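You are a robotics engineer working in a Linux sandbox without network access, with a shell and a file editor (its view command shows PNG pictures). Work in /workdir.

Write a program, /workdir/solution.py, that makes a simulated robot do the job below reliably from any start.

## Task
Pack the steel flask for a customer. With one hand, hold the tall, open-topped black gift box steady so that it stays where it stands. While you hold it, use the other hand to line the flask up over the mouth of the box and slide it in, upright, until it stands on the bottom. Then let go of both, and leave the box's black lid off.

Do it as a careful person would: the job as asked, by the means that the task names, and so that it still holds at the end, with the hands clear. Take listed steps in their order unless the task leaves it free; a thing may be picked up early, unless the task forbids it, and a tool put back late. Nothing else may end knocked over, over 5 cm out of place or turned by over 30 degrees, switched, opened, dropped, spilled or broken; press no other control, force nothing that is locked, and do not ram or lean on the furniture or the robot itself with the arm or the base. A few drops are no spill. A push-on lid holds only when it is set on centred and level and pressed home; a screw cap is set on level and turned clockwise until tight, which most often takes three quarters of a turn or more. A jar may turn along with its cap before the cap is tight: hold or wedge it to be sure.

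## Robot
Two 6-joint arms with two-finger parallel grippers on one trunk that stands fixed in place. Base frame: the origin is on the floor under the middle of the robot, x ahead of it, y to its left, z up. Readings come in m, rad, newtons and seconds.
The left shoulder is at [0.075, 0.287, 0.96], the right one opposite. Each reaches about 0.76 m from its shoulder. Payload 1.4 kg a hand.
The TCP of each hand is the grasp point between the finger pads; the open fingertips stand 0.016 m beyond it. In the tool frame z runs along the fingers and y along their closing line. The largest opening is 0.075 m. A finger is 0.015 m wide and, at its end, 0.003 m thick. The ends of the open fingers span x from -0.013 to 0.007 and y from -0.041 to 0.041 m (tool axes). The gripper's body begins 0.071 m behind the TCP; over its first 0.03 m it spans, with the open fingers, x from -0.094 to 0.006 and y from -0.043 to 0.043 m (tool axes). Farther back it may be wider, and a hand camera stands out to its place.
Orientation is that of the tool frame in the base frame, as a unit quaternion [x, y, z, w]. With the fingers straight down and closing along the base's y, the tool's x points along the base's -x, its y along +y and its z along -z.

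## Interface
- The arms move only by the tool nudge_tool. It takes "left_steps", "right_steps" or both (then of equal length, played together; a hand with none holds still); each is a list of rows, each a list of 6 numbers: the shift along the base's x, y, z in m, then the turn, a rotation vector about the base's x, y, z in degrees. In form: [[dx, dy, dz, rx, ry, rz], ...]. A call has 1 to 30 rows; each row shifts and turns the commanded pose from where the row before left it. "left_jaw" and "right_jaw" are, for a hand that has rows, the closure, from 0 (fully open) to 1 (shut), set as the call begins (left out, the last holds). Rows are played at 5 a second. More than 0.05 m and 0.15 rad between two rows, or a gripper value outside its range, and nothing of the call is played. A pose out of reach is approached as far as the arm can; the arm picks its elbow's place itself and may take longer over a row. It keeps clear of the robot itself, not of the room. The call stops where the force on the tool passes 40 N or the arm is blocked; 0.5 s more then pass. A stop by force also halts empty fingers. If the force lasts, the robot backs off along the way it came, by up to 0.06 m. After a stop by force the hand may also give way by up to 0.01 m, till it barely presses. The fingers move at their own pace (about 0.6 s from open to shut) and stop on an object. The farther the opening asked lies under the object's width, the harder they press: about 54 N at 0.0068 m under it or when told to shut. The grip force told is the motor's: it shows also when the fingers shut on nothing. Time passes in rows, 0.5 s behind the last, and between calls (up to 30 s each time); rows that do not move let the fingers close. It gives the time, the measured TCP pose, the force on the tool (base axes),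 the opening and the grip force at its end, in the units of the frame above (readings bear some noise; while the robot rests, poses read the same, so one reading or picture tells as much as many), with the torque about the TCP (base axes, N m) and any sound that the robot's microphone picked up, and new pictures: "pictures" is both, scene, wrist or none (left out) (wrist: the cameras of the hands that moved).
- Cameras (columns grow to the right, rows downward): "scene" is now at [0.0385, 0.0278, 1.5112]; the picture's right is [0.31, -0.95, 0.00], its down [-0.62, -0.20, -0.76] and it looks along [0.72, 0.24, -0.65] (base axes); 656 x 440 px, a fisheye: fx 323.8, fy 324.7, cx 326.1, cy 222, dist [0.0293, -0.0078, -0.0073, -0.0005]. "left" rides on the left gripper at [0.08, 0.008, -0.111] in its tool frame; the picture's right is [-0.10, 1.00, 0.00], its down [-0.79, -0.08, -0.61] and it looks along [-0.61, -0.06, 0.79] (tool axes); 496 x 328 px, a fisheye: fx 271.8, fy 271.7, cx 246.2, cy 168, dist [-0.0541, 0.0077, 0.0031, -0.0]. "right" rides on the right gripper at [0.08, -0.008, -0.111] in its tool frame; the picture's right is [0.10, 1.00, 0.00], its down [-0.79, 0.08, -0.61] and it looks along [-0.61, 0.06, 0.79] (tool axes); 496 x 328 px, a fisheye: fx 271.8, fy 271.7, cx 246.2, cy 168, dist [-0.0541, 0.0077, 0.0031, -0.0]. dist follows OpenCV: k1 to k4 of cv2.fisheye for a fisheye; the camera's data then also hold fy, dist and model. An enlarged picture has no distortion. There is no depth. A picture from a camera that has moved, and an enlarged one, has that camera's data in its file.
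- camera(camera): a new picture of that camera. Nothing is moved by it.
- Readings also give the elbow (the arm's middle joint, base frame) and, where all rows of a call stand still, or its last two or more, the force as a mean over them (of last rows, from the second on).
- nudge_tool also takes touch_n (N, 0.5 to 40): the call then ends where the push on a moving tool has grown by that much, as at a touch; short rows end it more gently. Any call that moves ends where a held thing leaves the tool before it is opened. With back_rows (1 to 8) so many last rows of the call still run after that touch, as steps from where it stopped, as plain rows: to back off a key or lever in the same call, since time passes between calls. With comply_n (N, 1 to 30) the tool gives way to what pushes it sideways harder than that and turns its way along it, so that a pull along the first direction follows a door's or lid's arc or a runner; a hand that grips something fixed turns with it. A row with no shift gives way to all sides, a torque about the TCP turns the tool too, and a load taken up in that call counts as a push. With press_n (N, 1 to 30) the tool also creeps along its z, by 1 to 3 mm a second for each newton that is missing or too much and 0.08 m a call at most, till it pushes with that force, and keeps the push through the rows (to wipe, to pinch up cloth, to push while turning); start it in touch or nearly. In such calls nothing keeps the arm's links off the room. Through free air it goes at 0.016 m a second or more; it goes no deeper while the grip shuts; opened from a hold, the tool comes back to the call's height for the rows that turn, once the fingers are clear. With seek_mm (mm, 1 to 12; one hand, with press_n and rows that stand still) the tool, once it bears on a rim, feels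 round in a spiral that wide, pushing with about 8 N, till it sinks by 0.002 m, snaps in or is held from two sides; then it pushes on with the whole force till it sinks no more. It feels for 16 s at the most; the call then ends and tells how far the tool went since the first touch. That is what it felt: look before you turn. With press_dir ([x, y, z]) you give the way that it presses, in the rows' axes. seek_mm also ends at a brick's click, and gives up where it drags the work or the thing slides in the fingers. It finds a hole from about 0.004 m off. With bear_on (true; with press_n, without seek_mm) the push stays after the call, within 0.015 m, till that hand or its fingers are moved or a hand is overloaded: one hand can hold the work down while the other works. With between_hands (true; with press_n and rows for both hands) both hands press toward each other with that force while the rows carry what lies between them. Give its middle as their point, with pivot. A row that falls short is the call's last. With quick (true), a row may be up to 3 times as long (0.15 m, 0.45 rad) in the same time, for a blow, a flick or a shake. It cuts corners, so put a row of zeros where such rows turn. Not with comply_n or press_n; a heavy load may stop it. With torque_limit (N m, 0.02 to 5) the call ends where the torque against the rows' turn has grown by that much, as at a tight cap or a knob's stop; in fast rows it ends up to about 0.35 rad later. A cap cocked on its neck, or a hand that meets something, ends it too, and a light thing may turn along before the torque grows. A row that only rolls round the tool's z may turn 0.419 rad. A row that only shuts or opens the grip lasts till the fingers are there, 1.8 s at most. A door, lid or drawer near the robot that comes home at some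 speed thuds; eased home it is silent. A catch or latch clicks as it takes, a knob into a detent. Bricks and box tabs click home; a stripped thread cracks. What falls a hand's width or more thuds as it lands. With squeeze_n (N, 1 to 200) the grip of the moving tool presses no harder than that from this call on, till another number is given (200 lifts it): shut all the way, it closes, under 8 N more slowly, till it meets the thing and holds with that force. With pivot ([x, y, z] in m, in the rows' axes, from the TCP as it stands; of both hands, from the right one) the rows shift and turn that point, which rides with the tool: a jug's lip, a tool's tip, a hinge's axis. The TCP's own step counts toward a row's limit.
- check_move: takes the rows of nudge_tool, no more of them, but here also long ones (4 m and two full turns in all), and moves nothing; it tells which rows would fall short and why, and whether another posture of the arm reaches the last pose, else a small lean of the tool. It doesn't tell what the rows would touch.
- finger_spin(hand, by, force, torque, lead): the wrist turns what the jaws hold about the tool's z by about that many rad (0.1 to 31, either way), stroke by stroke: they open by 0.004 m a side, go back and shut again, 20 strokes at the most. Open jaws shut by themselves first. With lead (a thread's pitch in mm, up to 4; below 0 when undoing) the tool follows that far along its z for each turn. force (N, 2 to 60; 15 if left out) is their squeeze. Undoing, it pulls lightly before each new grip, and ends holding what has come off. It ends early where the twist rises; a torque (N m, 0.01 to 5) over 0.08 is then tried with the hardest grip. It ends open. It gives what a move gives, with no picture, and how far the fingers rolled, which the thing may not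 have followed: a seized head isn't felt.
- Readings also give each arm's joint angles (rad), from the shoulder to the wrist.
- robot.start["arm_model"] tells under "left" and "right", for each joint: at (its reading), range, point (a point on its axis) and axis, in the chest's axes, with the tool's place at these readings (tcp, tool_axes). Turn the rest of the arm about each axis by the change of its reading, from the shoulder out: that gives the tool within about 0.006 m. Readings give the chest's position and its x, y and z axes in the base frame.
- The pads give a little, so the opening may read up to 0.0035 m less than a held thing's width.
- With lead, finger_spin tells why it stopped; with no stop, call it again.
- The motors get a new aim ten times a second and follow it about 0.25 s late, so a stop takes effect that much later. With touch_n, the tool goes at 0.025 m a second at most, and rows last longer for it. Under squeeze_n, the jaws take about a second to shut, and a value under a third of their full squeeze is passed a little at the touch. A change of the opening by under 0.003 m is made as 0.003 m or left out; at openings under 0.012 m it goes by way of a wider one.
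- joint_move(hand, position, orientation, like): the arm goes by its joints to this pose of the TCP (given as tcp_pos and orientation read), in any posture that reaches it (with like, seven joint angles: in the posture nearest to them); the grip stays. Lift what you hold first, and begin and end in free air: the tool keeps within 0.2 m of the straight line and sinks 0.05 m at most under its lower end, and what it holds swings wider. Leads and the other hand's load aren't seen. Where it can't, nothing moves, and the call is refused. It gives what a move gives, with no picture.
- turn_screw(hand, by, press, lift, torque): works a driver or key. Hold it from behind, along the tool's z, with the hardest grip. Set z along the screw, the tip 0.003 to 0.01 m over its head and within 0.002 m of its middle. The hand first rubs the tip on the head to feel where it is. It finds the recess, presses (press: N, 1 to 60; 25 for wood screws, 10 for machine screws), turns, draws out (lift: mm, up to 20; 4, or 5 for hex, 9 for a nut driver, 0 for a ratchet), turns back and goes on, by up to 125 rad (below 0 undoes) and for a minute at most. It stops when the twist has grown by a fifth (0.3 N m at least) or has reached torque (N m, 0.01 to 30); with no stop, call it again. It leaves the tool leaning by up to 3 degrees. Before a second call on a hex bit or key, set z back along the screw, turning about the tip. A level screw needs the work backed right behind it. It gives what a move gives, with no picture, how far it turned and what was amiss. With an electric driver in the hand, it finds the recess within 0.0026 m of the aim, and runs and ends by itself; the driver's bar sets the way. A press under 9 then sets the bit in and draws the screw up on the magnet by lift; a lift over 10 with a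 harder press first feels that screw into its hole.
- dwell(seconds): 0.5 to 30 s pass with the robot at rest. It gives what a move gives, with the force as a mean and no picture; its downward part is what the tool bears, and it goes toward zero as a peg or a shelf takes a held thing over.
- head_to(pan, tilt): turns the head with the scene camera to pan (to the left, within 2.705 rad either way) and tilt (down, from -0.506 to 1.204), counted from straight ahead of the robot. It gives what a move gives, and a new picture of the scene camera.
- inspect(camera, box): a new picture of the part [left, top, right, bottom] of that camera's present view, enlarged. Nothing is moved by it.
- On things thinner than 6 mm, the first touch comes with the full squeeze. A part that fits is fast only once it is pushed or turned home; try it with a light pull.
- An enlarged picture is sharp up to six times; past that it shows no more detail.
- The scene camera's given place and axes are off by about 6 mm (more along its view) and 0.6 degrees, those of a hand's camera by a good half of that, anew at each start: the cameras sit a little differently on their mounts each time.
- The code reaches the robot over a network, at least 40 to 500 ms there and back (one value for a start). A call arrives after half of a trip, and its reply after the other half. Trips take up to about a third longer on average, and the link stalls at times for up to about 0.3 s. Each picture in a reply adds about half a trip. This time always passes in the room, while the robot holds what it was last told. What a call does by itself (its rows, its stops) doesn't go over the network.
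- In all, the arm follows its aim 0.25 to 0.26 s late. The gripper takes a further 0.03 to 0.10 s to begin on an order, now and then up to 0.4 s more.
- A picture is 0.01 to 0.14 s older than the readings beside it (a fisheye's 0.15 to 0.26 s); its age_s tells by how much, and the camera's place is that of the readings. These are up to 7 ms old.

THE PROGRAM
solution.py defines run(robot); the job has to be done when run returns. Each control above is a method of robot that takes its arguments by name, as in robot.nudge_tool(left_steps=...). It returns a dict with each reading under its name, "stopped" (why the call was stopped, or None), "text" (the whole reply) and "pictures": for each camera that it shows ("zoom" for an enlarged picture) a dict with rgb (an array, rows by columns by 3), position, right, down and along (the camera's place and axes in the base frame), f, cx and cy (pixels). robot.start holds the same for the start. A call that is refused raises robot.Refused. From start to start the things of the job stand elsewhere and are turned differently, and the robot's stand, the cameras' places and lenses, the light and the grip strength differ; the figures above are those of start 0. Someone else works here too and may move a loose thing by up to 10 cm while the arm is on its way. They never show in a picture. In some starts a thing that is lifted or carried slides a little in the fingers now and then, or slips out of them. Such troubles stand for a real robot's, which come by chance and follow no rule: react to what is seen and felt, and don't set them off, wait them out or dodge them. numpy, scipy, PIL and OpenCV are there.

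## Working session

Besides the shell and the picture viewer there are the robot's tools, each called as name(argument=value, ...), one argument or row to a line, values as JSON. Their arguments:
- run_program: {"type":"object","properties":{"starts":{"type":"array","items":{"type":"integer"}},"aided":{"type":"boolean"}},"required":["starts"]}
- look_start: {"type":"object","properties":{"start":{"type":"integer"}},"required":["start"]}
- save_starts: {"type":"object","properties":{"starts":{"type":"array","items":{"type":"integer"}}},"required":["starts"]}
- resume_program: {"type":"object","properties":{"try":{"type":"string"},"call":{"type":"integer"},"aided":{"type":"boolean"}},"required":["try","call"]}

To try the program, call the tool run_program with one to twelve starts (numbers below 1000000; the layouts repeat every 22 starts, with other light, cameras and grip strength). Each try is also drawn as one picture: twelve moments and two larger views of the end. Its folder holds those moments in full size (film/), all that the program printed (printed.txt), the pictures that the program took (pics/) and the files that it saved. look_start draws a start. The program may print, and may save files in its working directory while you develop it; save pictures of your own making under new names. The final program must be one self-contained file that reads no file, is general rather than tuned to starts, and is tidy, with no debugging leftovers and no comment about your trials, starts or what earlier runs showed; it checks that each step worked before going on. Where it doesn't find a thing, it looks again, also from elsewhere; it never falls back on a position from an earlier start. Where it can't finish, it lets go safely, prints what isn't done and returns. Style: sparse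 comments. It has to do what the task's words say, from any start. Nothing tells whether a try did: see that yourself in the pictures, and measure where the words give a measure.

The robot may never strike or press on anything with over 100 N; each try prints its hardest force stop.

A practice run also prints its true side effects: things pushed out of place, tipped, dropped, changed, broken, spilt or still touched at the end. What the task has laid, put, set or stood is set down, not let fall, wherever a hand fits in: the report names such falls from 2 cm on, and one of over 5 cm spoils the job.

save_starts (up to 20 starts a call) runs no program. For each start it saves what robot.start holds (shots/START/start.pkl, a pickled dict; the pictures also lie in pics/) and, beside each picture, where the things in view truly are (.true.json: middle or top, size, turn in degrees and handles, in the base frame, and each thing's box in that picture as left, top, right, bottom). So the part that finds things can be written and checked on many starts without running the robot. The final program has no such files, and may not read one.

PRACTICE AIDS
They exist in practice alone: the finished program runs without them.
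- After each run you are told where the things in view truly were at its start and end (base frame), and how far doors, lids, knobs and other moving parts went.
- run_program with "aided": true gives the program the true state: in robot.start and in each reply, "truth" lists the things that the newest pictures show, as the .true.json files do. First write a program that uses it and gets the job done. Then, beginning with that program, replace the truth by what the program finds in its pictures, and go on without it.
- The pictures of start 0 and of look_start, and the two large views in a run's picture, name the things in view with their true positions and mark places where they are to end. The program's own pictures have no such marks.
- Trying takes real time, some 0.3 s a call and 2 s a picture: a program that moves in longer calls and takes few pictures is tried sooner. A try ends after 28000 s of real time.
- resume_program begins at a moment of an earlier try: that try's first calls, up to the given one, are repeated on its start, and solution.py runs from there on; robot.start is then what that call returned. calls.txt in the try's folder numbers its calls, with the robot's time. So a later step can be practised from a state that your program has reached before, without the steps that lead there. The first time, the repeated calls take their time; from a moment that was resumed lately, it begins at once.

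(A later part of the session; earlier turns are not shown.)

```bash
cd /workdir && cat src/job.py
```

```text
BOX_SQUEEZE, FLASK_SQUEEZE = 12, 60
CARRY_STEP = 0.014
ROUNDS, TOO_HARD = 8, 12
HALF_TURNS = [turn(UP * a) for a in np.arange(8) * np.pi / 8]
LYING_TURNS = [tool_axes(a, 0) for a in np.arange(0, 360, 4) * DEG]
FLASK_BOUNDS = cuboid((-0.036, 0.036), (-0.036, 0.036), (0.008, -FLASK_HEIGHT - 0.008))
CAP_BOUNDS = cuboid((-0.03, 0.03), (-0.03, 0.03), (0.006, -0.08))
MOUTH_BOUNDS = cuboid((-0.045, 0.045), (-0.036, 0.036), (-0.07, 0.05))
FOOT = -UP * FLASK_HEIGHT


def like(flask, other):
    """The flask's pose, spun about its own axis to agree with the other."""
    return Pose(flask.pos, between(other.R[:, 2], flask.R[:, 2]) @ other.R)


def best_supported(guesses):
    return max(guesses, key=lambda g: g.support, default=None)


def wide_search(view, flask):
    return search(view, flask_outline, Guess(*flask, (0.012, 0.012, 0.006), 0.04), 0.03, (-0.012, 0, 0.012), np.linspace(-0.08, 0.08, 7))


class Job:
    def __init__(self, robot):
        self.rig = Rig(robot)
        self.packer = self.rig.left
        self.table = 0.8
        self.box = self.flask = self.lid = None
        self.stand = self.gripped_box = None
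        self.packing = self.route = self.picked = None
        self.trail, self.backdrop = [], []

    @property
    def holder(self):
        return self.packer.other

    # Finding things

    def park(self, arm):
        yaw = -arm.mirror * 22 * DEG
        pose = Pose(arm.chain.points[0] * [1, 1, 0] + 0.36 * heading(yaw) + UP * 1.16, tool_axes(yaw, 12 * DEG))
        arm.error = Pose(np.zeros(3))
        if np.linalg.norm(arm.pose.pos - pose.pos) > 0.03:
            arm.travel(pose, self.table + 0.27)

    def outlooks(self):
        """Pictures of the counter, first from the head and then from the hands, each with a way to look closer."""
        heights = (self.table, self.table + 0.19)
        for pan, strips in ((0, ((-0.02, 0.38), (-0.38, 0.08))), (0.3, ((0.15, 0.5), (-0.15, 0.2))), (-0.3, ((-0.5, -0.15), (-0.2, 0.15)))):
            self.rig.turn_head(pan, 0.92)
            yield [self.rig.look(cuboid((0.28, 0.68), ys, heights)) for ys in strips], self.rig.look
        self.rig.turn_head(0.0, 0.92)
        for arm in (self.packer, self.holder):
            yaw = arm.mirror * 35 * DEG
            arm.travel(Pose(arm.chain.points[0] * [1, 1, 0] + 0.33 * heading(yaw) + UP * 1.13, tool_axes(yaw, 60 * DEG)), self.table + 0.27)
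            yield [arm.look(cuboid((0.28, 0.68), (-0.4, 0.4), heights))], arm.look
            self.park(arm)

    def novelty(self, shape, place):
        """A place's support, less what the counter showed there while the flask still stood."""
        if stands(place):
            return place.support
        before = [fit(tile, shape, Guess(*place, 0.002, 0.01), widths=(1.5, 0.9), least=0.85).support for tile in self.backdrop]
        return place.support - 0.8 * max(before, default=0)

    def find(self, outlook, shape, height, bounds, turns, enough, hidden=()):
        """Scans the counter, then confirms and measures the best places in a close picture."""
        tiles, look = outlook
        places = [(self.novelty(shape, g), g) for tile in tiles for g in scan(tile.behind(hidden), shape, self.table + height, turns)]
        tried = []
        for novelty, place in sorted(places, key=lambda p: -p[0]):
            if len(tried) < 3 and novelty > 0.45 * enough and all(np.linalg.norm(place.pos - p) > 0.03 for p in tried):
                tried.append(place.pos)
                view = look(place.at(bounds)).hide(hidden)
                prior = Guess(*(upright(place) if stands(place) else place), 0.012, 0.01, 0.1)
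                found = search(view, shape, prior, 0.008, depths=(-0.012, 0, 0.012), least=0.75)
                if found.support > enough:
                    return found
        return None

    def find_box(self, outlook):
        box = self.find(outlook, box_outline, BOX_HEIGHT, box_corners(0.012), HALF_TURNS, 0.55)
        if box:
            self.box, self.table = box, box.pos[2] - BOX_HEIGHT
            lids = [g for tile in outlook[0] for g in scan(tile.behind([box.at(box_corners())]), lid_outline, self.table + LID_HEIGHT, HALF_TURNS)]
            self.lid = best_supported(g for g in lids if g.support > 0.45)
        return box

    def survey(self):
        box = None
        for outlook in self.outlooks():
            box = box or self.find_box(outlook)
            if box is None:
                continue
            hidden = [box.at(box_corners())]
            self.flask = (self.find(outlook, flask_outline, FLASK_HEIGHT, FLASK_BOUNDS, [np.eye(3)], 0.37, hidden)
                          or self.find(outlook, flask_outline, FLASK_RADIUS, FLASK_BOUNDS, LYING_TURNS, 0.42, hidden))
            if self.flask:
                self.backdrop = self.backdrop or (outlook[0] if stands(self.flask) else [])
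                self.let_go()
                return
        raise Trouble(f"the {'flask' if box else 'box'} isn't in sight")

    def is_packed(self):
        """Whether the flask's cap shows in the mouth, as high as when it stands on the bottom."""
        view = self.rig.look(self.box.at(box_corners(0.02)))
        box = search(view, box_outline, Guess(*self.box, (0.01, 0.01, 0.001), 0.01, 0.06), 0.02)
        view = view.behind([box.at(box_corners()[1::2])] + near_walls(box, view.origin))
        cap = search(view, cap_top_outline, Guess(box.at(UP * PROUD), box.R, (0.008, 0.008, 0.002), 0.01), 0.016)
        along, across, _ = box.inverse().at(cap.pos)
        note('packed', at=box.inverse().at(cap.pos) * 1000, box=box.support, cap=cap.support)
        return box.support > 0.35 and cap.support > 0.4 and abs(along) < 0.02 and abs(across) < 0.009

    # Taking hold

    def overlook(self, arm, tool, thing):
        """A pose above everything near the thing from which the hand's camera sees it."""
        if not stands(thing):
            return backed(tool, 0.085)
        bearing, options = arm.bearing(thing.pos), []
        yaw = bearing + np.clip(wrap(yaw_of(tool.R[:, 2]) - bearing), -40 * DEG, 40 * DEG)
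        pos = backed(tool, 0.06).pos * [1, 1, 0] + UP * (self.table + FLASK_HEIGHT + 0.06)
        for back, pitch in itertools.product((0, 0.03, 0.06, 0.09), (45, 38)):
            pose = Pose(pos - heading(yaw) * back, tool_axes(yaw, pitch * DEG))
            found = posture(arm, [pose], OPEN)
            if found:
                options.append((found[1] + 20 * back - pitch / 25 + crowding(ball_gap(found[0][0], arm.other.balls()), 0.04), pose))
        if not options:
            raise Trouble("a thing is out of reach")
        return cheapest(options)[1]

    def sight(self, arm, shape, expected, wide):
        if shape is flask_outline and stands(expected):
            bounds, spins = CAP_BOUNDS, (0,)
        else:
            bounds, spins = FLASK_BOUNDS if shape is flask_outline else box_corners(0.006), (-0.1, -0.05, 0, 0.05, 0.1)
        if wide:
            view = arm.look(expected.at(bounds * [1.6, 1.6, 1] + UP * 0.02))
            found = search(view, shape, Guess(*expected, 0.015, 0.06, 0.1), 0.04, np.linspace(-0.024, 0.024, 5), np.linspace(-0.09, 0.09, 5), spins)
        else:
            view = arm.look(expected.at(bounds))
            found = search(view, shape, Guess(*expected, 0.005, 0.02, 0.06), 0.012, (-0.006, 0, 0.006), (-0.02, 0, 0.02), spins)
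        if found.support < 0.4:
            raise Trouble("a thing isn't where it was")
        return found

    def approach(self, arm, shape, thing, grip, standoff, within):
        """Closes in by stages, looking after each. Gives the thing's pose as this arm reads it."""
        def station(seen, back, up=0.0):
            return backed((spinless(seen) if shape is flask_outline else seen) * grip, back, up, seen.R[:, 2])

        arm.travel(self.overlook(arm, station(thing, 0), thing), self.table + FLASK_HEIGHT + 0.04)
        seen = self.sight(arm, shape, thing, True)
        arm.settle(station(seen, 0.055, 0.015), 0.02)
        seen = self.sight(arm, shape, seen, True)
        for back in (standoff, 0):
            for _ in range(3):
                arm.settle(station(seen, back), within)
                seen = self.sight(arm, shape, seen, False)
                miss = arm.pose.inverse() * station(seen, back)
                if np.abs(miss.pos / within)[[1] if back else [0, 1, 2]].max() < 1.8:
                    break
            else:
                raise Trouble(f"the {arm.side} hand doesn't get into place")
        return seen

    def hold_box(self, hold):
        arm = self.holder
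        note('hold', skew=hold.skew / DEG, pitch=hold.pitch / DEG, depth=hold.depth)
        seen = self.approach(arm, box_outline, self.box, hold.grip, 0.038, np.array([0.004, 0.0012, 0.003]))
        arm.grip(BOX_SQUEEZE)
        self.check_hold()
        seen = self.sight(arm, box_outline, seen, False)
        if np.linalg.norm((seen.pos - self.box.pos)[:2]) > 0.018:
            self.box = upright(seen.shifted(UP * (self.box.pos[2] - seen.pos[2])))
        arm.register(seen, self.box)
        view = self.rig.look(self.box.at(box_corners(0.025)))
        box = search(view, box_outline, Guess(*self.box, (0.01, 0.01, 0.001), 0.004, 0.06), 0.025, spins=(-0.08, 0, 0.08))
        if box.support < 0.35:
            raise Trouble("the held box isn't in sight")
        arm.register(seen, box)
        self.box, self.stand, self.gripped_box = box, box, seen

    def check_hold(self):
        if not 0.058 < self.holder.width < 0.0735:
            raise Trouble("the box isn't in the fingers")

    def take_flask(self, grip):
        arm = self.packer
        within = np.array([0.0015, 0.002, 0.002] if stands(self.flask) else [0.004, 0.002, 0.003])
        seen = self.approach(arm, flask_outline, self.flask, grip, 0.03 if stands(self.flask) else 0.04, within)
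        arm.grip(FLASK_SQUEEZE)
        if not self.has_flask():
            raise Trouble("the fingers missed the flask")
        self.picked, self.trail = self.sight(arm, flask_outline, seen, False), []
        arm.held = arm.pose.inverse() * self.picked
        if stands(self.flask):
            resting = Pose([*self.picked.pos[:2], self.table + FLASK_HEIGHT], self.box.R)
        else:
            resting = Pose([*self.picked.pos[:2], self.table + FLASK_RADIUS], tool_axes(yaw_of(self.picked.R[:, 2]), 0))
        arm.register(self.picked, like(resting, self.picked))
        arm.take_weight()
        self.check_grip()

    # Moving a fallen or badly placed flask

    def shift_flask(self, wanted):
        """Stands the flask on bare counter near the wanted place, or lays it so that this can be done next."""
        spots = bare_spots(self.rig.look(cuboid((0.24, 0.66), (-0.42, 0.42), [self.table])), self.table)
        spots = np.column_stack([spots, 15 * np.linalg.norm(spots[:, :2] - wanted[:2], axis=1)])
        cost, grip, place, arm = cheapest((*best_shift(arm, self.flask, self.box, self.lid, spots), arm) for arm in (self.packer, self.holder))
        note('shift', cost=float(cost), arm=arm.side, grip=grip and grip.pos * 1000, place=place and place.pos * 1000, axis=place and place.R[:, 2])
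        if cost > 25:
            raise Trouble("no hand can get at the flask")
        self.packer = arm
        self.take_flask(grip)
        arm.travel((place * grip).shifted(UP * 0.07), self.table + BOX_HEIGHT + 0.04)
        arm.error = Pose(np.zeros(3))
        expected = self.flask_now()
        seen = wide_search(self.rig.look(expected.at(FLASK_BOUNDS * 1.2)), expected)
        if seen.support > 0.35:
            arm.register(expected, like(seen, expected))
        self.set_down(like(place, expected) * arm.held.inverse() * arm.error.inverse())

    def set_down(self, tool):
        arm = self.packer
        arm.settle(tool.shifted(UP * 0.025), 0.006)
        arm.go(Pose(tool.pos + UP * 0.012, arm.aim.R), tool.shifted(-UP * 0.003), step=0.005)
        self.open_on_flask()

    # Following the held flask

    def has_flask(self):
        return 2 * CAP_RADIUS - 0.004 < self.packer.width < 2 * FLASK_RADIUS + 0.002

    def flask_now(self):
        return self.packer.pose * self.packer.error * self.packer.held

    def foot(self):
        """Where the flask's foot is, in the box's axes from the middle of its mouth."""
        return self.box.inverse().at(self.flask_now().at(FOOT))

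    def check_grip(self):
        """Looks whether the flask has slid or swung in the fingers."""
        arm = self.packer
        if not self.has_flask():
            raise Trouble("the flask has left the fingers")
        expected = arm.pose * arm.held
        view = arm.look(expected.at(CAP_BOUNDS if stands(self.picked) else FLASK_BOUNDS)).hide([(arm.to_scene.inverse() * self.box).at(box_corners(0.004))])
        same = fit(view, flask_outline, Guess(*expected, 0.0005, 0.004), widths=(2.5, 1.3))
        seen = search(view, flask_outline, Guess(*expected, 0.004, 0.04), 0.016)
        if seen.support < 0.4:
            swung = [arm.pose * Pose(np.zeros(3), turn([0, angle * DEG, 0])) * arm.held for angle in (-24, -16, -8, 0, 8, 16, 24)]
            seen = best_supported(search(view, flask_outline, Guess(*pose, 0.006, 0.06), 0.02, (-0.006, 0, 0.006)) for pose in swung)
        if seen.support > max(0.35, same.support + 0.08):
            arm.held = arm.pose.inverse() * like(seen, expected)
        note('held', top=self.packer.held.pos * 1000, axis=self.packer.held.R[1:, 2] / DEG, same=same.support, new=seen.support)

    def measure(self, wide=False):
        """Finds the held flask against the box with the scene camera and the holding hand's camera."""
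        self.check_hold()
        self.check_grip()
        expected = self.flask_now()
        view = self.rig.look(np.vstack([expected.at(FLASK_BOUNDS), self.box.at(box_corners(0.006))]))
        box = search(view.behind(flask_solids(expected)), box_outline, Guess(*self.stand, (0.003, 0.003, 0.0004), 0.01, 0.03), 0.012)
        self.box = box if box.support > 0.35 else self.box
        view = view.behind(near_walls(self.box, view.origin))
        flask = search(view, flask_outline, Guess(*expected, 0.003, 0.015), 0.008)
        if wide or flask.support < 0.3:
            flask = wide_search(view, expected)
        if flask.support < 0.27:
            raise Trouble("the held flask isn't in sight")
        note('rel', by='scene', foot=(self.box.inverse() * flask).at(FOOT) * 1000, tilt=(self.box.inverse() * flask).R[:2, 2] / DEG)
        if not wide:
            flask = self.side_look(flask.loosened(0.0006, 0.003, 0.003 * unit(expected.at(FOOT) - view.origin)))
            note('rel', by='side', foot=(self.box.inverse() * flask).at(FOOT) * 1000, tilt=(self.box.inverse() * flask).R[:2, 2] / DEG)
        self.packer.register(self.packer.pose * self.packer.held, like(flask, expected))

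    def side_look(self, flask):
        view = self.holder.look(self.gripped_box.at(MOUTH_BOUNDS))
        box = search(view, box_outline, Guess(*self.gripped_box, 0.002, 0.006, 0.02), 0.005)
        if box.support < 0.4:
            return flask
        to_holder = box * self.box.inverse()
        side = search(view.behind([box.at(box_corners())]), flask_outline, flask.carried(to_holder), 0.006)
        return to_holder.inverse() * side if side.support > 0.42 else flask

    def mouth_look(self):
        """Finds the mouth with the packing hand's camera, once that is low enough to see it."""
        arm = self.packer
        expected = arm.to_scene.inverse() * self.box
        view = arm.look(expected.at(MOUTH_BOUNDS))
        box = search(view, box_outline, Guess(*expected, 0.003, 0.006, 0.03), 0.012, (-0.005, 0, 0.005))
        if box.support > 0.4:
            arm.register(box, self.box)
        note('mouth', foot=self.foot() * 1000, tilt=(self.box.inverse() * self.flask_now()).R[:2, 2] / DEG, s=box.support)

    # Packing

    def goal(self, depth, aside=0.0, slack=0.0):
        """The tool's reading that has the foot that deep in the box. A tilt within slack is left as it is."""
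        now = self.packer.pose * self.packer.error
        axis = between(UP, self.stand.R[:, 2]) @ self.packing.axis(depth)
        R = between(now.R @ self.packer.held.R[:, 2], axis) @ now.R
        R = turn(axis * wrap(self.packing.hand_yaw(depth) + np.pi / 2 - yaw_of(R[:, 1]))) @ R
        change = turn_vec(R @ now.R.T)
        R = turn(change * max(0, 1 - slack / (np.linalg.norm(change) + 1e-9))) @ now.R
        return Pose(self.box.at(foot_place(depth, aside)) - R @ self.packer.held.at(FOOT), R) * self.packer.error.inverse()

    def carry(self):
        arm = self.packer
        lifted, wide, beside = (pose * arm.error.inverse() for pose in self.route)
        self.trail = [arm.aim.shifted(UP * (lifted.pos[2] - arm.pose.pos[2])), arm.corrected(wide), arm.corrected(beside)]
        arm.go(*self.trail, step=CARRY_STEP)
        self.measure(wide=True)
        arm.go(arm.aim.shifted(UP * max(0, HOVER - self.foot()[2])), arm.corrected(self.goal(-HOVER)), step=0.012)
        self.measure()

    def line_up(self, aside):
        """Sinks toward the rim in short steps while it centres the foot over the mouth."""
        def ready(slack):
            along, across, height = self.foot()
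            return height < -0.006 or abs(along) < 0.006 and abs(across - aside) < slack and height < 0.012

        for k in range(6):
            if ready(0.001 + 0.00015 * k):
                return
            for _ in range(4):
                height = self.foot()[2]
                sink = np.clip(height - 0.008, 0, 0.005) if height > 0.002 else -0.005
                self.packer.go(self.packer.corrected(self.goal(sink - height, aside, 0.012), 0.85), step=0.008)
                if ready(0.0008):
                    break
            self.measure()

    def enter(self):
        arm = self.packer
        for aside in (0, 0, 0.002, -0.002, 0.004, -0.004):
            self.line_up(aside)
            if np.linalg.norm(self.foot()[:2] / [0.012, 0.007]) > 1:
                raise Trouble("the flask doesn't come over the mouth")
            arm.go(arm.corrected(self.goal(0.014, aside, 0.02)), step=0.004)
            if self.foot()[2] > -0.012:
                arm.go(arm.aim.shifted(-UP * 0.01), step=0.004)
            self.measure()
            along, across, height = self.foot()
            if height < -0.009 and abs(along) < 0.02 and abs(across) < 0.012:
                return
            note('blocked', foot=self.foot() * 1000)
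            arm.go(arm.aim.shifted(UP * 0.042), step=0.008)
            self.measure()
        raise Trouble("the flask won't enter the box")

    def way_down(self):
        """How far the hand can sink till the flask stands or the fingers meet the rim."""
        arm = self.packer
        edges = np.vstack([stroke(*finger_corners(arm.width, side)[[k, 5]])[:, :3] for side in (1, -1) for k in (2, 3)])
        edges = (self.box.inverse() * arm.pose * arm.error).at(edges)
        out = (np.abs(edges[:, :2]) - NECK_HALF).max(1)
        return min(BOX_HEIGHT - BOX_FLOOR + self.foot()[2], *edges[np.abs(out + 0.0005) < 0.0025, 2], 1.0)

    def sink_to(self, depth):
        arm = self.packer
        goal = self.goal(depth)
        aim = arm.corrected(goal)
        arm.go(aim.shifted(UP * max(0, goal.pos[2] - 0.012 - aim.pos[2])), step=0.005)

    def lower(self):
        self.sink_to(0.045)
        self.measure()
        self.sink_to(0.085)
        self.check_grip()
        for depth in (0.12, 0.145):
            self.sink_to(depth)
            self.mouth_look()
        for _ in range(5):
            before = self.packer.pose.pos[2]
            self.sink_to(max(self.way_down(), 0) + 0.004 - self.foot()[2])
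            self.mouth_look()
            note('end', way=self.way_down() * 1000)
            if self.way_down() < 0.005 and before - self.packer.pose.pos[2] < 0.0015:
                return
        if self.way_down() > 0.008:
            raise Trouble("the flask sticks in the box")

    # Letting go

    def open_on_flask(self):
        self.packer.open(self.packer.width + 0.0065)
        self.packer.held = None

    def put_back(self):
        """Sets the flask down where it was taken."""
        arm = self.packer
        down = self.picked * arm.held.inverse()
        if self.trail and np.linalg.norm(self.foot()[:2]) < 0.07:
            depths = [depth for depth in (0.09, 0.03) if depth < -self.foot()[2]] + [-HOVER]
            arm.go(*(self.goal(depth).shifted(UP * 0.018) for depth in depths), step=0.01)
        if np.linalg.norm((arm.pose.pos - down.pos)[:2]) > 0.03:
            if self.trail:
                arm.go(*self.trail[::-1], step=CARRY_STEP)
            else:
                arm.travel(down.shifted(UP * 0.06), self.table + BOX_HEIGHT + 0.04)
        self.set_down(down)

    def free(self, arm):
        """Sets down what the hand carries, opens it, draws it back and parks it."""
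        if arm.held and self.has_flask():
            self.put_back()
        arm.held = None
        if arm.width < OPEN - 0.002:
            arm.open()
        if arm.pose.pos[2] < self.table + FLASK_HEIGHT + 0.012 and arm.calibrated:
            with contextlib.suppress(Trouble):
                arm.go(backed(arm.pose, 0.05), step=0.012)
        self.park(arm)

    def let_go(self):
        self.free(self.packer)
        self.free(self.holder)

    # The whole job

    def pack(self, hold):
        self.hold_box(hold)
        arm = self.packer
        _, self.packing, yaw, self.route = best_way(arm, pack_options(arm, self.box, self.flask), self.flask, self.box, self.holder.balls())
        if self.route is None:
            raise Trouble("the flask can't be brought over the box")
        note('packing', cost=_, **{k: v / DEG for k, v in vars(self.packing).items()})
        self.take_flask(cap_grip(np.zeros(3), yaw, self.packing.pitch))
        self.carry()
        self.enter()
        self.lower()
        self.open_on_flask()
        arm.go(arm.pose.shifted(UP * 0.04), step=0.01)

    def advance(self):
        """One round: looks, then packs the flask, or first moves it to where it can be packed from."""
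        self.let_go()
        for arm in (self.holder, self.packer):
            if not arm.calibrated:
                arm.calibrate()
        self.survey()
        arm = self.rig.left if yaw_of(self.flask.pos) > yaw_of(self.box.pos) else self.rig.right
        cost, hold = best_job(arm, facing(self.box, arm.other), self.flask, self.lid) if stands(self.flask) else (np.inf, None)
        note('job', cost=float(cost), arm=arm.side)
        if cost > TOO_HARD:
            options = []
            for other in (arm, arm.other):
                beside = Pose(self.box.at(UP * PROUD) - [0.03, other.mirror * 0.17, 0])
                options.append((best_job(other, facing(self.box, other.other), beside, self.lid)[0], beside.pos))
            better, wanted = cheapest(options)
            if better < cost - 4:
                self.shift_flask(wanted)
                return
        if cost == np.inf:
            raise Trouble("the box is out of reach")
        self.packer, self.box = arm, facing(self.box, arm.other)
        self.pack(hold)

    def run(self):
        for _ in range(ROUNDS):
            for step in (self.advance, self.let_go):
                try:
                    step()
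                except Trouble as why:
                    print(f"Trouble: {why}")
            if self.picked and self.is_packed():
                print("The flask stands in the box.")
                break
        else:
            print("Not done: the flask isn't packed.")
        for arm in (self.packer, self.holder):
            try:
                self.free(arm)
            except Trouble as why:
                print(f"Not done: the {arm.side} hand may not be clear: {why}")


def run(robot):
    Job(robot).run()
```

```bash
cd /workdir && cat src/plan.py
```

```text
CAP_GRIP, HOVER = 0.015, 0.022
DEEPEST = FLASK_HEIGHT - CAP_GRIP - 0.006


class Hold:
    """A way to hold the box by its near end. skew is the hand's angle to the long way."""

    def __init__(self, skew, pitch, depth):
        self.skew, self.pitch, self.depth = skew, pitch, depth
        ahead = 0.012 if skew == 0 else 0.008
        aside = -0.009 * np.tan(skew)
        self.grip = Pose(turn(UP * skew) @ [ahead, aside, -depth] - [BOX_HALF[0], 0, 0], tool_axes(skew, pitch))


def upright(thing):
    return Pose(thing.pos, turn(UP * yaw_of(thing.R[:, 0])))


def facing(box, arm):
    """The box's pose with its x pointing away from the arm."""
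    return box if box.R[:, 0] @ heading(arm.bearing(box.pos)) > 0 else Pose(box.pos, box.R * [-1, -1, 1])


def stands(thing):
    return thing.R[2, 2] > 0.7


def spinless(flask):
    """The flask's pose with a set turn about its own axis: none when it stands, x downward when it lies."""
    axis = flask.R[:, 2]
    return Pose(flask.pos, between(UP, axis) if stands(flask) else tool_axes(yaw_of(axis), -np.arcsin(axis[2])))


def backed(tool, back, up=0.0, vertical=UP):
    """The tool drawn back from a thing: on the level, or along its fingers if they point steeply down."""
    if tool.R[2, 2] < -0.68:
        return tool.shifted(tool.R[:, 2] * (back + up) / tool.R[2, 2])
    return tool.shifted(vertical * up - back * unit(np.cross(tool.R[:, 1], vertical)))


def cap_grip(top, yaw, pitch):
    return Pose(top - UP * CAP_GRIP, tool_axes(yaw, pitch))


def body_grip(depth, pitch, yaw=0.0):
    """A grip from above on the lying flask, in its spinless axes."""
    return Pose([-0.006, 0, -depth], tool_axes(0, 0).T @ tool_axes(yaw, pitch))


def posture(arm, poses, opening):
    """The arm's balls at each pose and a cost that grows near its limits, or None if one is out of reach."""
    balls, cost = [], 0.0
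    for pose in poses:
        q = arm.reach(pose)
        if q is None:
            return None
        room = min(arm.chain.margin(q), 0.4 * (q[2] - 0.24))
        cost = max(cost, 5 * max(0, 1 - room / 0.22) ** 2)
        balls.append(arm.balls(q, opening))
    return balls, cost


def crowding(gap, wanted):
    return 4 * max(0, 1 - gap / wanted) ** 2


def hold_options(arm, box, flask, lid):
    table, options = box.pos[2] - BOX_HEIGHT, []
    # From a low hold the hand's camera can't see the flask come in, which matters unless the head looks the long way.
    blind = 0.5 + 2 * abs(np.sin(yaw_of(box.R[:, 0]) - yaw_of(box.pos)))
    for skew, pitch, depth in itertools.product((0, -7, 7, -11, 11, -14, 14, -17, 17), (8, 12, 16, 24, 30), (0.03, 0.05, 0.07, 0.085)):
        hold = Hold(skew * DEG, pitch * DEG, depth)
        tool = box * hold.grip
        found = posture(arm, [tool, backed(tool, 0.04)], OPEN)
        if found is None or arm.reach(backed(tool, 0.055, 0.015)) is None:
            continue
        balls, cost = found
        swept = np.vstack(balls)
        cost += abs(skew) / 14 + abs(skew / 11) ** 3 + abs(pitch - 16) / 40 + blind * (depth > 0.03)
        cost += crowding(lowest(swept) - table - 0.015, 0.02) + crowding(flask_gap(swept, flask), 0.02)
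        cost += crowding(box_gap(balls[0][8:], box.shifted(UP * 0.1)), 0.008)
        cost += 0 if lid is None else crowding(box_gap(swept, lid), 0.02)
        options.append((cost, hold, arm.balls(arm.reach(tool), 2 * BOX_HALF[1])))
    return options


def foot_place(depth, aside=0.0):
    """Where the foot belongs at a depth. It drifts away from the holding hand, which leaves the hands more room."""
    return np.array([0.004 * np.clip(depth / 0.1, 0, 1), aside, -depth])


class Packing:
    """A way to bring the flask down. Where reach is short it enters with a slight lean toward the shoulder."""

    def __init__(self, bearing, yaw, pitch, lean=0.0, swing=0.0):
        self.bearing, self.yaw, self.pitch, self.lean, self.swing = bearing, yaw, pitch, lean, swing

    def axis(self, depth):
        lean = self.lean * np.clip(1 - depth / 0.05, 0, 1)
        return UP * np.cos(lean) - heading(self.bearing) * np.sin(lean)

    def hand_yaw(self, depth):
        return self.bearing + self.yaw + self.swing * np.clip((depth - 0.03) / 0.09, 0, 1)

    def tool(self, box, depth):
        foot = Pose(box.at(foot_place(depth)), between(UP, self.axis(depth)))
        return foot * cap_grip(UP * FLASK_HEIGHT, self.hand_yaw(depth), self.pitch)


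def sinking(balls):
    """The room that an arm needs on the last of its way down, with more doubt farther from the fingertips."""
    grown = balls + np.outer(np.minimum(0.06 * np.linalg.norm(balls[:, :3] - balls[:2, :3].mean(0), axis=1), 0.018), [0, 0, 0, 1])
    return np.vstack([grown, grown + [0, 0, 0.025, 0]])


def pack_options(arm, box, flask):
    bearing, options = arm.bearing(box.pos), []
    for pitch in np.arange(-5, 21, 5) * DEG:
        pick = posture(arm, [backed(cap_grip(flask.pos, arm.bearing(flask.pos), pitch), back) for back in (0, 0.05)], OPEN)
        low = {yaw: posture(arm, [Packing(bearing, yaw * DEG, pitch).tool(box, DEEPEST)], 0.052) for yaw in range(-60, 61, 15)}
        for yaw, lean in itertools.product(low, (0, 3, 6)):
            high = pick and posture(arm, [Packing(bearing, yaw * DEG, pitch, lean * DEG).tool(box, -HOVER)], OPEN)
            for swing in (0, -15, 15, -30, 30):
                if high and low.get(yaw + swing):
                    balls, cost = low[yaw + swing]
                    cost += 0.4 * pick[1] + high[1] + abs(yaw) / 100 + abs(swing) / 20 + abs(pitch / DEG - 15) / 15 + lean / 4
                    options.append((cost, Packing(bearing, yaw * DEG, pitch, lean * DEG, swing * DEG), sinking(balls[0])))
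    return sorted(options, key=lambda o: o[0])[:150]


def cheapest(options):
    return min(options, key=lambda o: o[0], default=(np.inf, None))


def best_packing(packs, holder_balls):
    return cheapest((cost + crowding(ball_gap(balls, holder_balls), 0.011), packing) for cost, packing, balls in packs)


def best_pick(arm, flask, box, packing, other_balls):
    """The cost and the hand's yaw of the best way to take the flask."""
    bearing, options = arm.bearing(flask.pos), []
    for offset in np.arange(-60, 61, 10) * DEG:
        tool = cap_grip(flask.pos, bearing + offset, packing.pitch)
        found = posture(arm, [tool, backed(tool, 0.05), tool.shifted(UP * 0.15)], OPEN)
        if found:
            swept = np.vstack(found[0])
            cost = found[1] + 0.5 * abs(offset - 0.4 * packing.yaw)
            options.append((cost + 2 * crowding(box_gap(swept, box), 0.03) + 2 * crowding(ball_gap(swept, other_balls), 0.04), bearing + offset))
    return cheapest(options)


def best_route(arm, flask, grip, packing, box, other_balls):
    """Tool poses that lift the flask and bring it beside the mouth, clear of the box and the other hand."""
    over, options = packing.tool(box, -HOVER), []
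    lifted, held = grip.shifted(UP * (over.pos[2] - grip.pos[2])), grip.inverse() * flask
    for angle, wide in itertools.product(np.arange(-120, 121, 20) * DEG, (0.1, 0.16)):
        way = -heading(packing.bearing + angle)
        places = [over.pos + way * wide, over.pos + way * 0.095]
        stops = [lifted, *(Pose(p, turn(UP * (arm.bearing(p) - packing.bearing - 0.3 * packing.yaw)) @ over.R) for p in places), over]
        tools = [a.toward(b, share) for a, b, n in zip(stops, stops[1:], (8, 2, 3)) for share in np.arange(1, n + 1) / n][:-1]
        found = posture(arm, tools, 2 * CAP_RADIUS)
        if found:
            arms, loads = np.vstack(found[0]), [flask_balls(tool * held) for tool in tools]
            cost = found[1] + 3 * sum(np.linalg.norm(a.pos - b.pos) for a, b in zip(stops, stops[1:]))
            cost += 3 * crowding(ball_gap(np.vstack(loads[:10]), other_balls), 0.06) + 2 * crowding(ball_gap(np.vstack(loads[10:]), other_balls), 0.03)
            cost += 2 * crowding(box_gap(np.vstack(loads[:10]), box.shifted(UP * 0.05)), 0.025) + 2 * crowding(ball_gap(arms, other_balls), 0.04)
            options.append((cost, stops[:3]))
    return cheapest(options)


def best_way(arm, packs, flask, box, other_balls):
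    """The cost, packing, yaw of the pick and route for the packing arm."""
    pack_cost, packing = best_packing(packs, other_balls)
    pick_cost, yaw = best_pick(arm, flask, box, packing, other_balls) if packing else (np.inf, None)
    if yaw is None:
        return np.inf, None, None, None
    route_cost, route = best_route(arm, flask, cap_grip(flask.pos, yaw, packing.pitch), packing, box, other_balls)
    return pack_cost + pick_cost + route_cost, packing, yaw, route


def best_job(packer, box, flask, lid):
    """The cost of the whole job with that arm packing, and the other arm's hold."""
    holder, packs = packer.other, pack_options(packer, box, flask)
    holds = sorted(hold_options(holder, upright(box), flask, lid), key=lambda o: o[0])[:40]
    if not holds:
        return np.inf, None
    cost, hold, balls = min(holds, key=lambda o: o[0] + best_packing(packs, o[2])[0])
    return cost + best_way(packer, packs, flask, box, balls)[0], hold


def handling(arm, tool, box, lid):
    """The cost of taking or leaving the flask with the tool there."""
    found = posture(arm, [tool, backed(tool, 0.05)], OPEN)
    if found is None:
        return np.inf
    swept = np.vstack(found[0])
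    cost = 0.4 * found[1] + crowding(lowest(found[0][0][8:]) - box.pos[2] + BOX_HEIGHT - 0.01, 0.015)
    return cost + sum(3 * crowding(box_gap(swept, thing), 0.015) for thing in (box, lid) if thing)


def best_shift(arm, flask, box, lid, spots):
    """The cost, grip and new pose for moving the flask. spots are rows of a point, its room and its cost.

    A lying flask that no grip can stand up is first laid so that one can.
    """
    flask, bearing = spinless(flask), arm.bearing(flask.pos)
    if stands(flask):
        grips = [(abs(yaw) / 100, cap_grip(np.zeros(3), bearing + yaw * DEG, 15 * DEG)) for yaw in range(-60, 61, 20)]
    else:
        grips = [(abs(pitch - 100) / 60 + 20 * abs(depth - 0.08), body_grip(depth, pitch * DEG, yaw))
                 for depth, pitch, yaw in itertools.product((0.065, 0.1, 0.135), (105, 95, 80, 65, 50), (0, np.pi))]
    grips = [(cost + handling(arm, flask * grip, box, lid), grip) for cost, grip in grips]
    for_standing = sorted(spots[spots[:, 3] > 0.055], key=lambda s: s[4])[:24:3]
    for_lying = sorted(spots[spots[:, 3] > 0.07], key=lambda s: abs(np.linalg.norm((s[:3] - arm.chain.points[0])[:2]) - 0.36) - 3 * s[3])[:4]
    places = [(spot[4], Pose(spot[:3] + UP * FLASK_HEIGHT), 0.0) for spot in for_standing]
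    if not stands(flask):
        places += [(9 - 20 * spot[3], Pose(spot[:3] + [FLASK_HEIGHT / 2, 0, FLASK_RADIUS], tool_axes(0, 0)), a * DEG)
                   for spot in for_lying for a in (0, 95, -95)]
    options = []
    for (grip_cost, grip), (place_cost, place, twist) in itertools.product((g for g in grips if g[0] < 12), places):
        middle = place.at(-UP * FLASK_HEIGHT / 2)
        spin = arm.bearing(middle) + twist + np.pi / 2 - yaw_of((place * grip).R[:, 1])
        place = Pose(middle, turn(UP * spin)) * place.shifted(-middle)
        cost = grip_cost + place_cost + handling(arm, place * grip, box, lid) + 3 * crowding(box_gap(flask_balls(place), box), 0.04)
        if cost < np.inf and not stands(place):
            cost += handling(arm, place * body_grip(0.065, 100 * DEG), box, lid)
        options.append((cost, grip, place))
    return min(options, key=lambda o: o[0], default=(np.inf, None, None))
```

```bash
cd /workdir && cat src/kin.py src/vis.py
```

```text
import contextlib
import copy
import itertools

import cv2
import numpy as np
from scipy.spatial.transform import Rotation as Rot

DEG = np.pi / 180
UP = np.array([0.0, 0.0, 1.0])
JOINTS = [0, 1, 3, 4, 5, 6]


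def unit(v):
    v = np.asarray(v, float)
    return v / np.linalg.norm(v, axis=-1, keepdims=True)


def turn(vec):
    return cv2.Rodrigues(np.asarray(vec, float))[0]


def turn_vec(R):
    return cv2.Rodrigues(np.ascontiguousarray(R))[0].ravel()


def heading(yaw):
    return np.array([np.cos(yaw), np.sin(yaw), 0.0])


def tool_axes(yaw, pitch):
    """Fingers point toward yaw, pitch below level, and close along a level line."""
    z = heading(yaw) * np.cos(pitch) - UP * np.sin(pitch)
    y = heading(yaw + np.pi / 2)
    return np.column_stack([np.cross(y, z), y, z])


def between(a, b):
    """The smallest turn that takes direction a to b."""
    axis = np.cross(a, b)
    size = np.linalg.norm(axis) + 1e-12
    return turn(axis / size * np.arctan2(size, a @ b))


def yaw_of(v):
    return float(np.arctan2(v[1], v[0]))


def wrap(angle):
    return (angle + np.pi) % (2 * np.pi) - np.pi


class Pose:
    def __init__(self, pos, R=None):
        self.pos, self.R = np.array(pos, float), np.eye(3) if R is None else R

    def __iter__(self):
        return iter((self.pos, self.R))

    def __mul__(self, other):
        return Pose(self.at(other.pos), self.R @ other.R)

    def at(self, local):
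        return np.asarray(local) @ self.R.T + self.pos

    def inverse(self):
        return Pose(-self.pos @ self.R, self.R.T)

    def shifted(self, by):
        return Pose(self.pos + by, self.R)

    def toward(self, other, share):
        return Pose(self.pos + share * (other.pos - self.pos), turn(share * turn_vec(other.R @ self.R.T)) @ self.R)


class Chain:
    def __init__(self, start, side):
        m = start["arm_model"][side]
        origin, axes = np.array(start["chest position"]), np.array(start["chest axes"]).T
        self.at = np.array(m["at"])[JOINTS]
        self.lo, self.hi = np.array(m["range"])[JOINTS].T
        self.points = np.array(m["point"])[JOINTS] @ axes.T + origin
        self.axes = unit(np.array(m["axis"])[JOINTS] @ axes.T)
        self.tcp = axes @ np.array(m["tcp"]) + origin
        self.R = Rot.from_matrix(axes @ np.array(m["tool_axes"]).T).as_matrix()

    def forward(self, q):
        R, t = np.eye(3), np.zeros(3)
        points, axes = [], []
        for p, a, d in zip(self.points, self.axes, q - self.at):
            points.append(R @ p + t)
            axes.append(R @ a)
            step = turn(a * d)
            t = t + R @ (p - step @ p)
            R = R @ step
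        return R @ self.tcp + t, R @ self.R, np.array(points), np.array(axes)

    def pose(self, q):
        return Pose(*self.forward(q)[:2])

    def step(self, goal, q, damping):
        """Joint angles nearer to the goal, and how far from it q is."""
        pos, R, points, axes = self.forward(q)
        miss = np.r_[goal.pos - pos, 0.2 * turn_vec(goal.R @ R.T)]
        J = np.vstack([np.cross(axes, pos - points).T, 0.2 * axes.T])
        dq = np.linalg.solve(J.T @ J + damping * np.eye(6), J.T @ miss)
        return np.clip(q + dq * 0.4 / max(0.4, np.abs(dq).max()), self.lo, self.hi), np.linalg.norm(miss)

    def solve(self, goal, q):
        for _ in range(40):
            q, miss = self.step(goal, q, 1e-5)
            if miss < 2e-4:
                return q
        return None

    def margin(self, q):
        return float(np.minimum(q - self.lo, self.hi - q).min())


class Camera:
    def __init__(self, pic):
        self.size = np.array(np.shape(pic["rgb"])[1::-1])
        self.origin = np.array(pic["position"], float)
        self.axes = Rot.from_matrix([pic["right"], pic["down"], pic["along"]]).as_matrix()
        self.f = np.array([pic["f"], pic.get("fy", pic["f"])])
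        self.centre = np.array([pic["cx"], pic["cy"]])
        self.dist = pic["dist"] if pic.get("model") == "fisheye" else None

    @property
    def pose(self):
        return Pose(self.origin, self.axes.T)

    @pose.setter
    def pose(self, pose):
        self.origin, self.axes = pose.pos, pose.R.T

    def project(self, points):
        d = (points - self.origin) @ self.axes.T
        if self.dist is None:
            return self.centre + self.f * d[..., :2] / np.maximum(d[..., 2:], 1e-4)
        r = np.linalg.norm(d[..., :2], axis=-1, keepdims=True) + 1e-9
        a = np.arctan2(r, d[..., 2:])
        return self.centre + self.f * d[..., :2] / r * a * np.polyval([*self.dist[::-1], 1], np.minimum(a, 1.4) ** 2)

    def scale(self, point):
        return self.f[0] / np.linalg.norm(point - self.origin)

    def frame(self, points):
        """The square part of the picture that holds the points."""
        uv = np.clip(self.project(points), 0, self.size - 1)
        side = np.clip(np.ptp(uv, axis=0).max(), 90, self.size.min() - 1)
        corner = np.clip((uv.min(0) + uv.max(0) - side) / 2, 0, self.size - 1 - side)
        return [int(c) for c in (*corner, *(corner + side))]


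class View(Camera):
    """A picture with its colour gradients and a mask of what other things hide."""

    def __init__(self, pic):
        super().__init__(pic)
        self.rgb = np.asarray(pic["rgb"])
        tone = cv2.GaussianBlur(np.sqrt(self.rgb.astype(np.float32) + 8), (0, 0), 1.0)
        self.gx = cv2.Sobel(tone, -1, 1, 0, scale=0.125)
        self.gy = cv2.Sobel(tone, -1, 0, 1, scale=0.125)
        self.hidden = np.zeros(self.rgb.shape[:2], np.uint8)

    def hide(self, solids):
        for points in solids:
            points = points[(points - self.origin) @ self.axes[2] > 0.02]
            if len(points) > 2:
                hull = cv2.convexHull(self.project(points).astype(np.int32))
                cv2.fillConvexPoly(self.hidden, hull, 1)
                cv2.polylines(self.hidden, [hull], True, 1, 7)
        return self

    def behind(self, solids):
        view = copy.copy(self)
        view.hidden = self.hidden.copy()
        return view.hide(solids)

    def sees(self, uv):
        inside = ((uv > 3) & (uv < self.size - 4)).all(-1)
        u, v = np.moveaxis(np.clip(uv, 0, self.size - 1).astype(int), -1, 0)
        return inside & (self.hidden[v, u] == 0)

    def trace(self, shape, pos, R, least=0.0):
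        """The visible outline: points, pixels, outward normals, weights, dark-inside flags and the weight of a full match.

        A full match counts at least that share of the whole outline.
        """
        rows = shape((self.origin - pos) @ R)
        points = rows[:, :3] @ R.T + pos
        uv = self.project(points)
        along = unit(self.project(points + 1e-4 * rows[:, 3:6] @ R.T) - uv + 1e-9)
        keep = self.sees(uv)
        normal = along[:, ::-1] * [1, -1]
        full = max(least * rows[:, 6].sum(), rows[keep, 6].sum() + 3)
        return points[keep], uv[keep], normal[keep], rows[keep, 6], rows[keep, 7] > 0, full

    def edges(self, uv, normal, dark, reach):
        """Offsets and strengths (0 to 1) of the edges that cross each normal."""
        steps = np.arange(-reach - 1, reach + 2)
        along = normal[:, ::-1] * [-1, 1]
        n, t = normal[:, None, :, None], along[:, None, :, None]
        across = aside = 0
        for k in (-3, -1, 1, 3):
            grid = (uv[:, None] + steps[:, None] * normal[:, None] + k * along[:, None]).astype(np.float32)
            g = np.stack([cv2.remap(im, grid, None, cv2.INTER_LINEAR) for im in (self.gx, self.gy)], 2)
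            across, aside = across + (g * n).sum(2) / 4, aside + (g * t).sum(2) / 4
        size, off = np.linalg.norm(across, axis=-1), np.linalg.norm(aside, axis=-1)
        strength = edge_strength(size) * (size ** 2 / (size ** 2 + off ** 2 + 1e-9)) ** 4
        strength = strength * np.where(dark[:, None] & (across.sum(-1) < 0), 0.2, 1.0)
        a, b, c = size[:, :-2], size[:, 1:-1], size[:, 2:]
        peak = (b > a) & (b >= c)
        offset = steps[1:-1] + peak * 0.5 * (c - a) / np.maximum(2 * b - a - c, 1e-9)
        return offset, strength[:, 1:-1] * peak

    def edge_maps(self, cell):
        """For 24 directions of the normal, the edge strength near each cell: of either sign, and dark inside."""
        cols, rows = self.size // cell
        total = (self.gx ** 2 + self.gy ** 2).sum(-1) + 1e-9
        strength = edge_strength(np.sqrt(total))
        xx, xy, yy = [(a * b).sum(-1) / total for a, b in ((self.gx, self.gx), (self.gx, self.gy), (self.gy, self.gy))]
        sx, sy = self.gx.sum(-1), self.gy.sum(-1)
        maps = np.zeros((2, 24, rows, cols), np.float32)
        for k in range(24):
            c, s = float(np.cos(k * np.pi / 12)), float(np.sin(k * np.pi / 12))
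            m = strength * cv2.pow(c * c * xx + 2 * c * s * xy + s * s * yy, 8) * (c * sx + s * sy > 0)
            m = cv2.dilate(cv2.blur(m, (3, 3)), np.ones((cell | 1, cell | 1), np.uint8))
            maps[1, k] = cv2.resize(m[:rows * cell, :cols * cell], (cols, rows), interpolation=cv2.INTER_AREA)
        maps[0] = np.maximum(maps[1], np.roll(maps[1], 12, 0))
        return maps - 0.7 * maps.mean(1, keepdims=True)


def edge_strength(size):
    return 0.6 * size ** 2 / (size ** 2 + 0.17 ** 2) + 0.4 * size / (size + 0.8)


def direction_bin(normal):
    return np.round(np.arctan2(normal[..., 1], normal[..., 0]) * 12 / np.pi).astype(int) % 24


class Guess(Pose):
    """A pose, and how well it is known: information over a shift (m) and a turn (rad)."""

    def __init__(self, pos, R, shift=1.0, tilt=1.0, spin=None, info=None):
        super().__init__(pos, R)
        spread = np.r_[np.broadcast_to(shift, 3), tilt, tilt, tilt if spin is None else spin]
        self.info = np.diag(spread ** -2.0) if info is None else info
        self.support = 0.0

    def offset(self, pos, R):
        return np.r_[pos - self.pos, turn_vec(R @ self.R.T)]

    def loosened(self, shift, tilt, way):
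        """The same guess with more doubt, the most of it along way."""
        way = np.r_[way, 0, 0, 0]
        spread = np.linalg.inv(self.info) + np.diag([shift ** 2] * 3 + [tilt ** 2] * 3) + np.outer(way, way)
        return Guess(*self, info=np.linalg.inv(spread))

    def carried(self, frame):
        both = np.kron(np.eye(2), frame.R)
        return Guess(*(frame * self), info=both @ self.info @ both.T)

    def surprise(self, other):
        d = self.offset(other.pos, other.R)
        return float(d @ self.info @ d)


def fit(view, shape, prior, begin=None, widths=(5.0, 2.5, 1.3), least=0.0):
    """Pulls a shape's outline onto the nearest edges. support is the share of it that lies on edges."""
    pos, R = begin or prior
    for width in widths:
        points, uv, normal, weight, dark, full = view.trace(shape, pos, R, least)
        if len(points) < 8:
            return Guess(pos, R, info=prior.info)
        slope = np.stack([((view.project(points + 1e-5 * e) - uv) * normal).sum(1) / 1e-5 for e in np.eye(3)], 1)
        J = np.hstack([slope, np.cross(points - pos, slope)])
        offset, strength = view.edges(uv, normal, dark, int(3 * width) + 2)
        step, index = np.zeros(6), np.arange(len(J))
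        for _ in range(5):
            match = strength * np.exp(-0.5 * ((offset - (J @ step)[:, None]) / width) ** 2)
            best = match.argmax(1)
            w = weight * match[index, best] / (1.0 + width) ** 2
            info = prior.info + (J.T * w) @ J
            step = np.linalg.solve(info, (J.T * w) @ offset[index, best] - prior.info @ prior.offset(pos, R))
        pos, R = pos + step[:3], turn(step[3:]) @ R
    found = Guess(pos, R, info=info)
    found.support = float(weight @ match[index, best] / full)
    return found


def slide(view, shape, begins, reach, ways, least):
    """Slides the outline of each beginning pose up to reach (m) along two ways. Gives the matches, best first."""
    scale = view.scale(begins[len(begins) // 2][0])
    cell = int(np.clip(0.0015 * scale, 2, 6))
    n = int(reach * scale / cell) + 1
    maps = np.pad(view.edge_maps(cell), [(0, 0), (0, 0), (n, n + 1), (n, n + 1)])
    windows = np.lib.stride_tricks.sliding_window_view(maps, (2 * n + 1, 2 * n + 1), (2, 3))
    grid = np.stack(np.meshgrid(*[np.arange(-n, n + 1)] * 2), -1)
    matches = []
    for pos, R in begins:
        points, uv, normal, weight, dark, full = view.trace(shape, pos, R, least)
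        if len(uv) < 8:
            continue
        u, v = (uv // cell).astype(int).T
        score = np.tensordot(weight.astype(np.float32), windows[dark.astype(int), direction_bin(normal), v, u], 1)
        score = score / full - 0.02 * (grid ** 2).sum(-1) / n ** 2
        slope = np.stack([(view.project(points + 1e-4 * way) - uv).mean(0) for way in ways], 1) / 1e-4
        for _ in range(2):
            best = np.unravel_index(score.argmax(), score.shape)
            matches.append((score[best], pos + np.linalg.solve(slope, grid[best] * cell) @ ways, R))
            score[np.abs(grid - grid[best]).max(-1) < 4] = -1
    return [m[1:] for m in sorted(matches, key=lambda m: -m[0])]


def search(view, shape, prior, reach, depths=(0,), rolls=(0,), spins=(0,), least=0.0):
    """Finds a shape near its expected pose."""
    ray = unit(prior.pos - view.origin)
    level = unit(ray * [1, 1, 0])
    begins = [(prior.pos + ray * d, turn(level * a) @ turn(UP * b) @ prior.R) for d in depths for a in rolls for b in spins]
    matches = slide(view, shape, begins, reach, view.axes[:2], least)
    fits = [fit(view, shape, prior, match, least=least) for match in matches[:7] + [prior]]
    best = max(fits, key=lambda g: g.support - 0.003 * prior.surprise(g))
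    return fit(view, shape, prior, best, (2.5, 1.3), least)


def scan(view, shape, height, turns):
    """Places all over the counter where the shape may be, best first."""
    step = 0.055 if len(turns) < 20 else 0.09
    begins = [(np.array([x, y, height]), R) for x in np.arange(0.27, 0.73, step) for y in np.arange(-0.42, 0.49, step) for R in turns]
    picked = []
    for pos, R in slide(view, shape, begins, 0.58 * step, np.eye(3)[:2], 0.85):
        if sum(np.linalg.norm(pos - p) < 0.04 for p, _ in picked) < 3:
            picked.append((pos, R))
        if len(picked) == 18:
            break
    fits = [fit(view, shape, Guess(pos, R, (0.02, 0.02, 0.012), 0.008, 0.2), widths=(3.0, 1.5, 0.9), least=0.85) for pos, R in picked]
    return sorted(fits, key=lambda g: -g.support)


def bare_spots(view, height):
    """Rows of a point on the counter and its distance to the nearest edge or hidden place in the picture."""
    cell = 0.004
    points = np.stack(np.meshgrid(np.arange(0.24, 0.66, cell), np.arange(-0.42, 0.42, cell), [height]), -1)[:, :, 0]
    uv = view.project(points).astype(np.float32)
    edges = cv2.dilate(np.sqrt((view.gx ** 2 + view.gy ** 2).sum(-1)), np.ones((3, 3), np.uint8))
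    plain = (cv2.remap(edges, uv, None, cv2.INTER_LINEAR) < 0.3) & view.sees(uv)
    labels = cv2.connectedComponents(plain.astype(np.uint8), connectivity=4)[1]
    counter = np.pad(labels == np.bincount(labels[plain], minlength=2).argmax(), 1)
    room = cv2.distanceTransform(counter.astype(np.uint8), cv2.DIST_L2, 5)[1:-1, 1:-1] * cell
    return np.dstack([points, room])[::8, ::8].reshape(-1, 4)


def stroke(a, b, weight=1.0, eye=None, inner=None, gap=0.003):
    """Outline rows along a line. With inner, a point on its dark side, it runs so that the normal points away from that."""
    a, b = np.array(a, float), np.array(b, float)
    if inner is not None and np.cross(b - a, a - eye) @ (inner - a) > 0:
        a, b = b, a
    n = max(1, int(np.linalg.norm(b - a) / gap))
    points = a + (b - a) * ((np.arange(n) + 0.5) / n)[:, None]
    return np.hstack([points, np.tile([*unit(b - a), weight, inner is not None], (n, 1))])


def arc(radius, z, middle, half, weight=1.0):
    a = middle + np.linspace(-half, half, max(2, int(2 * half * radius / 0.0025)))
    c, s, one = np.cos(a), np.sin(a), np.ones(len(a))
    return np.column_stack([radius * c, radius * s, z * one, -s, c, 0 * one, weight * one, 0 * one])
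```

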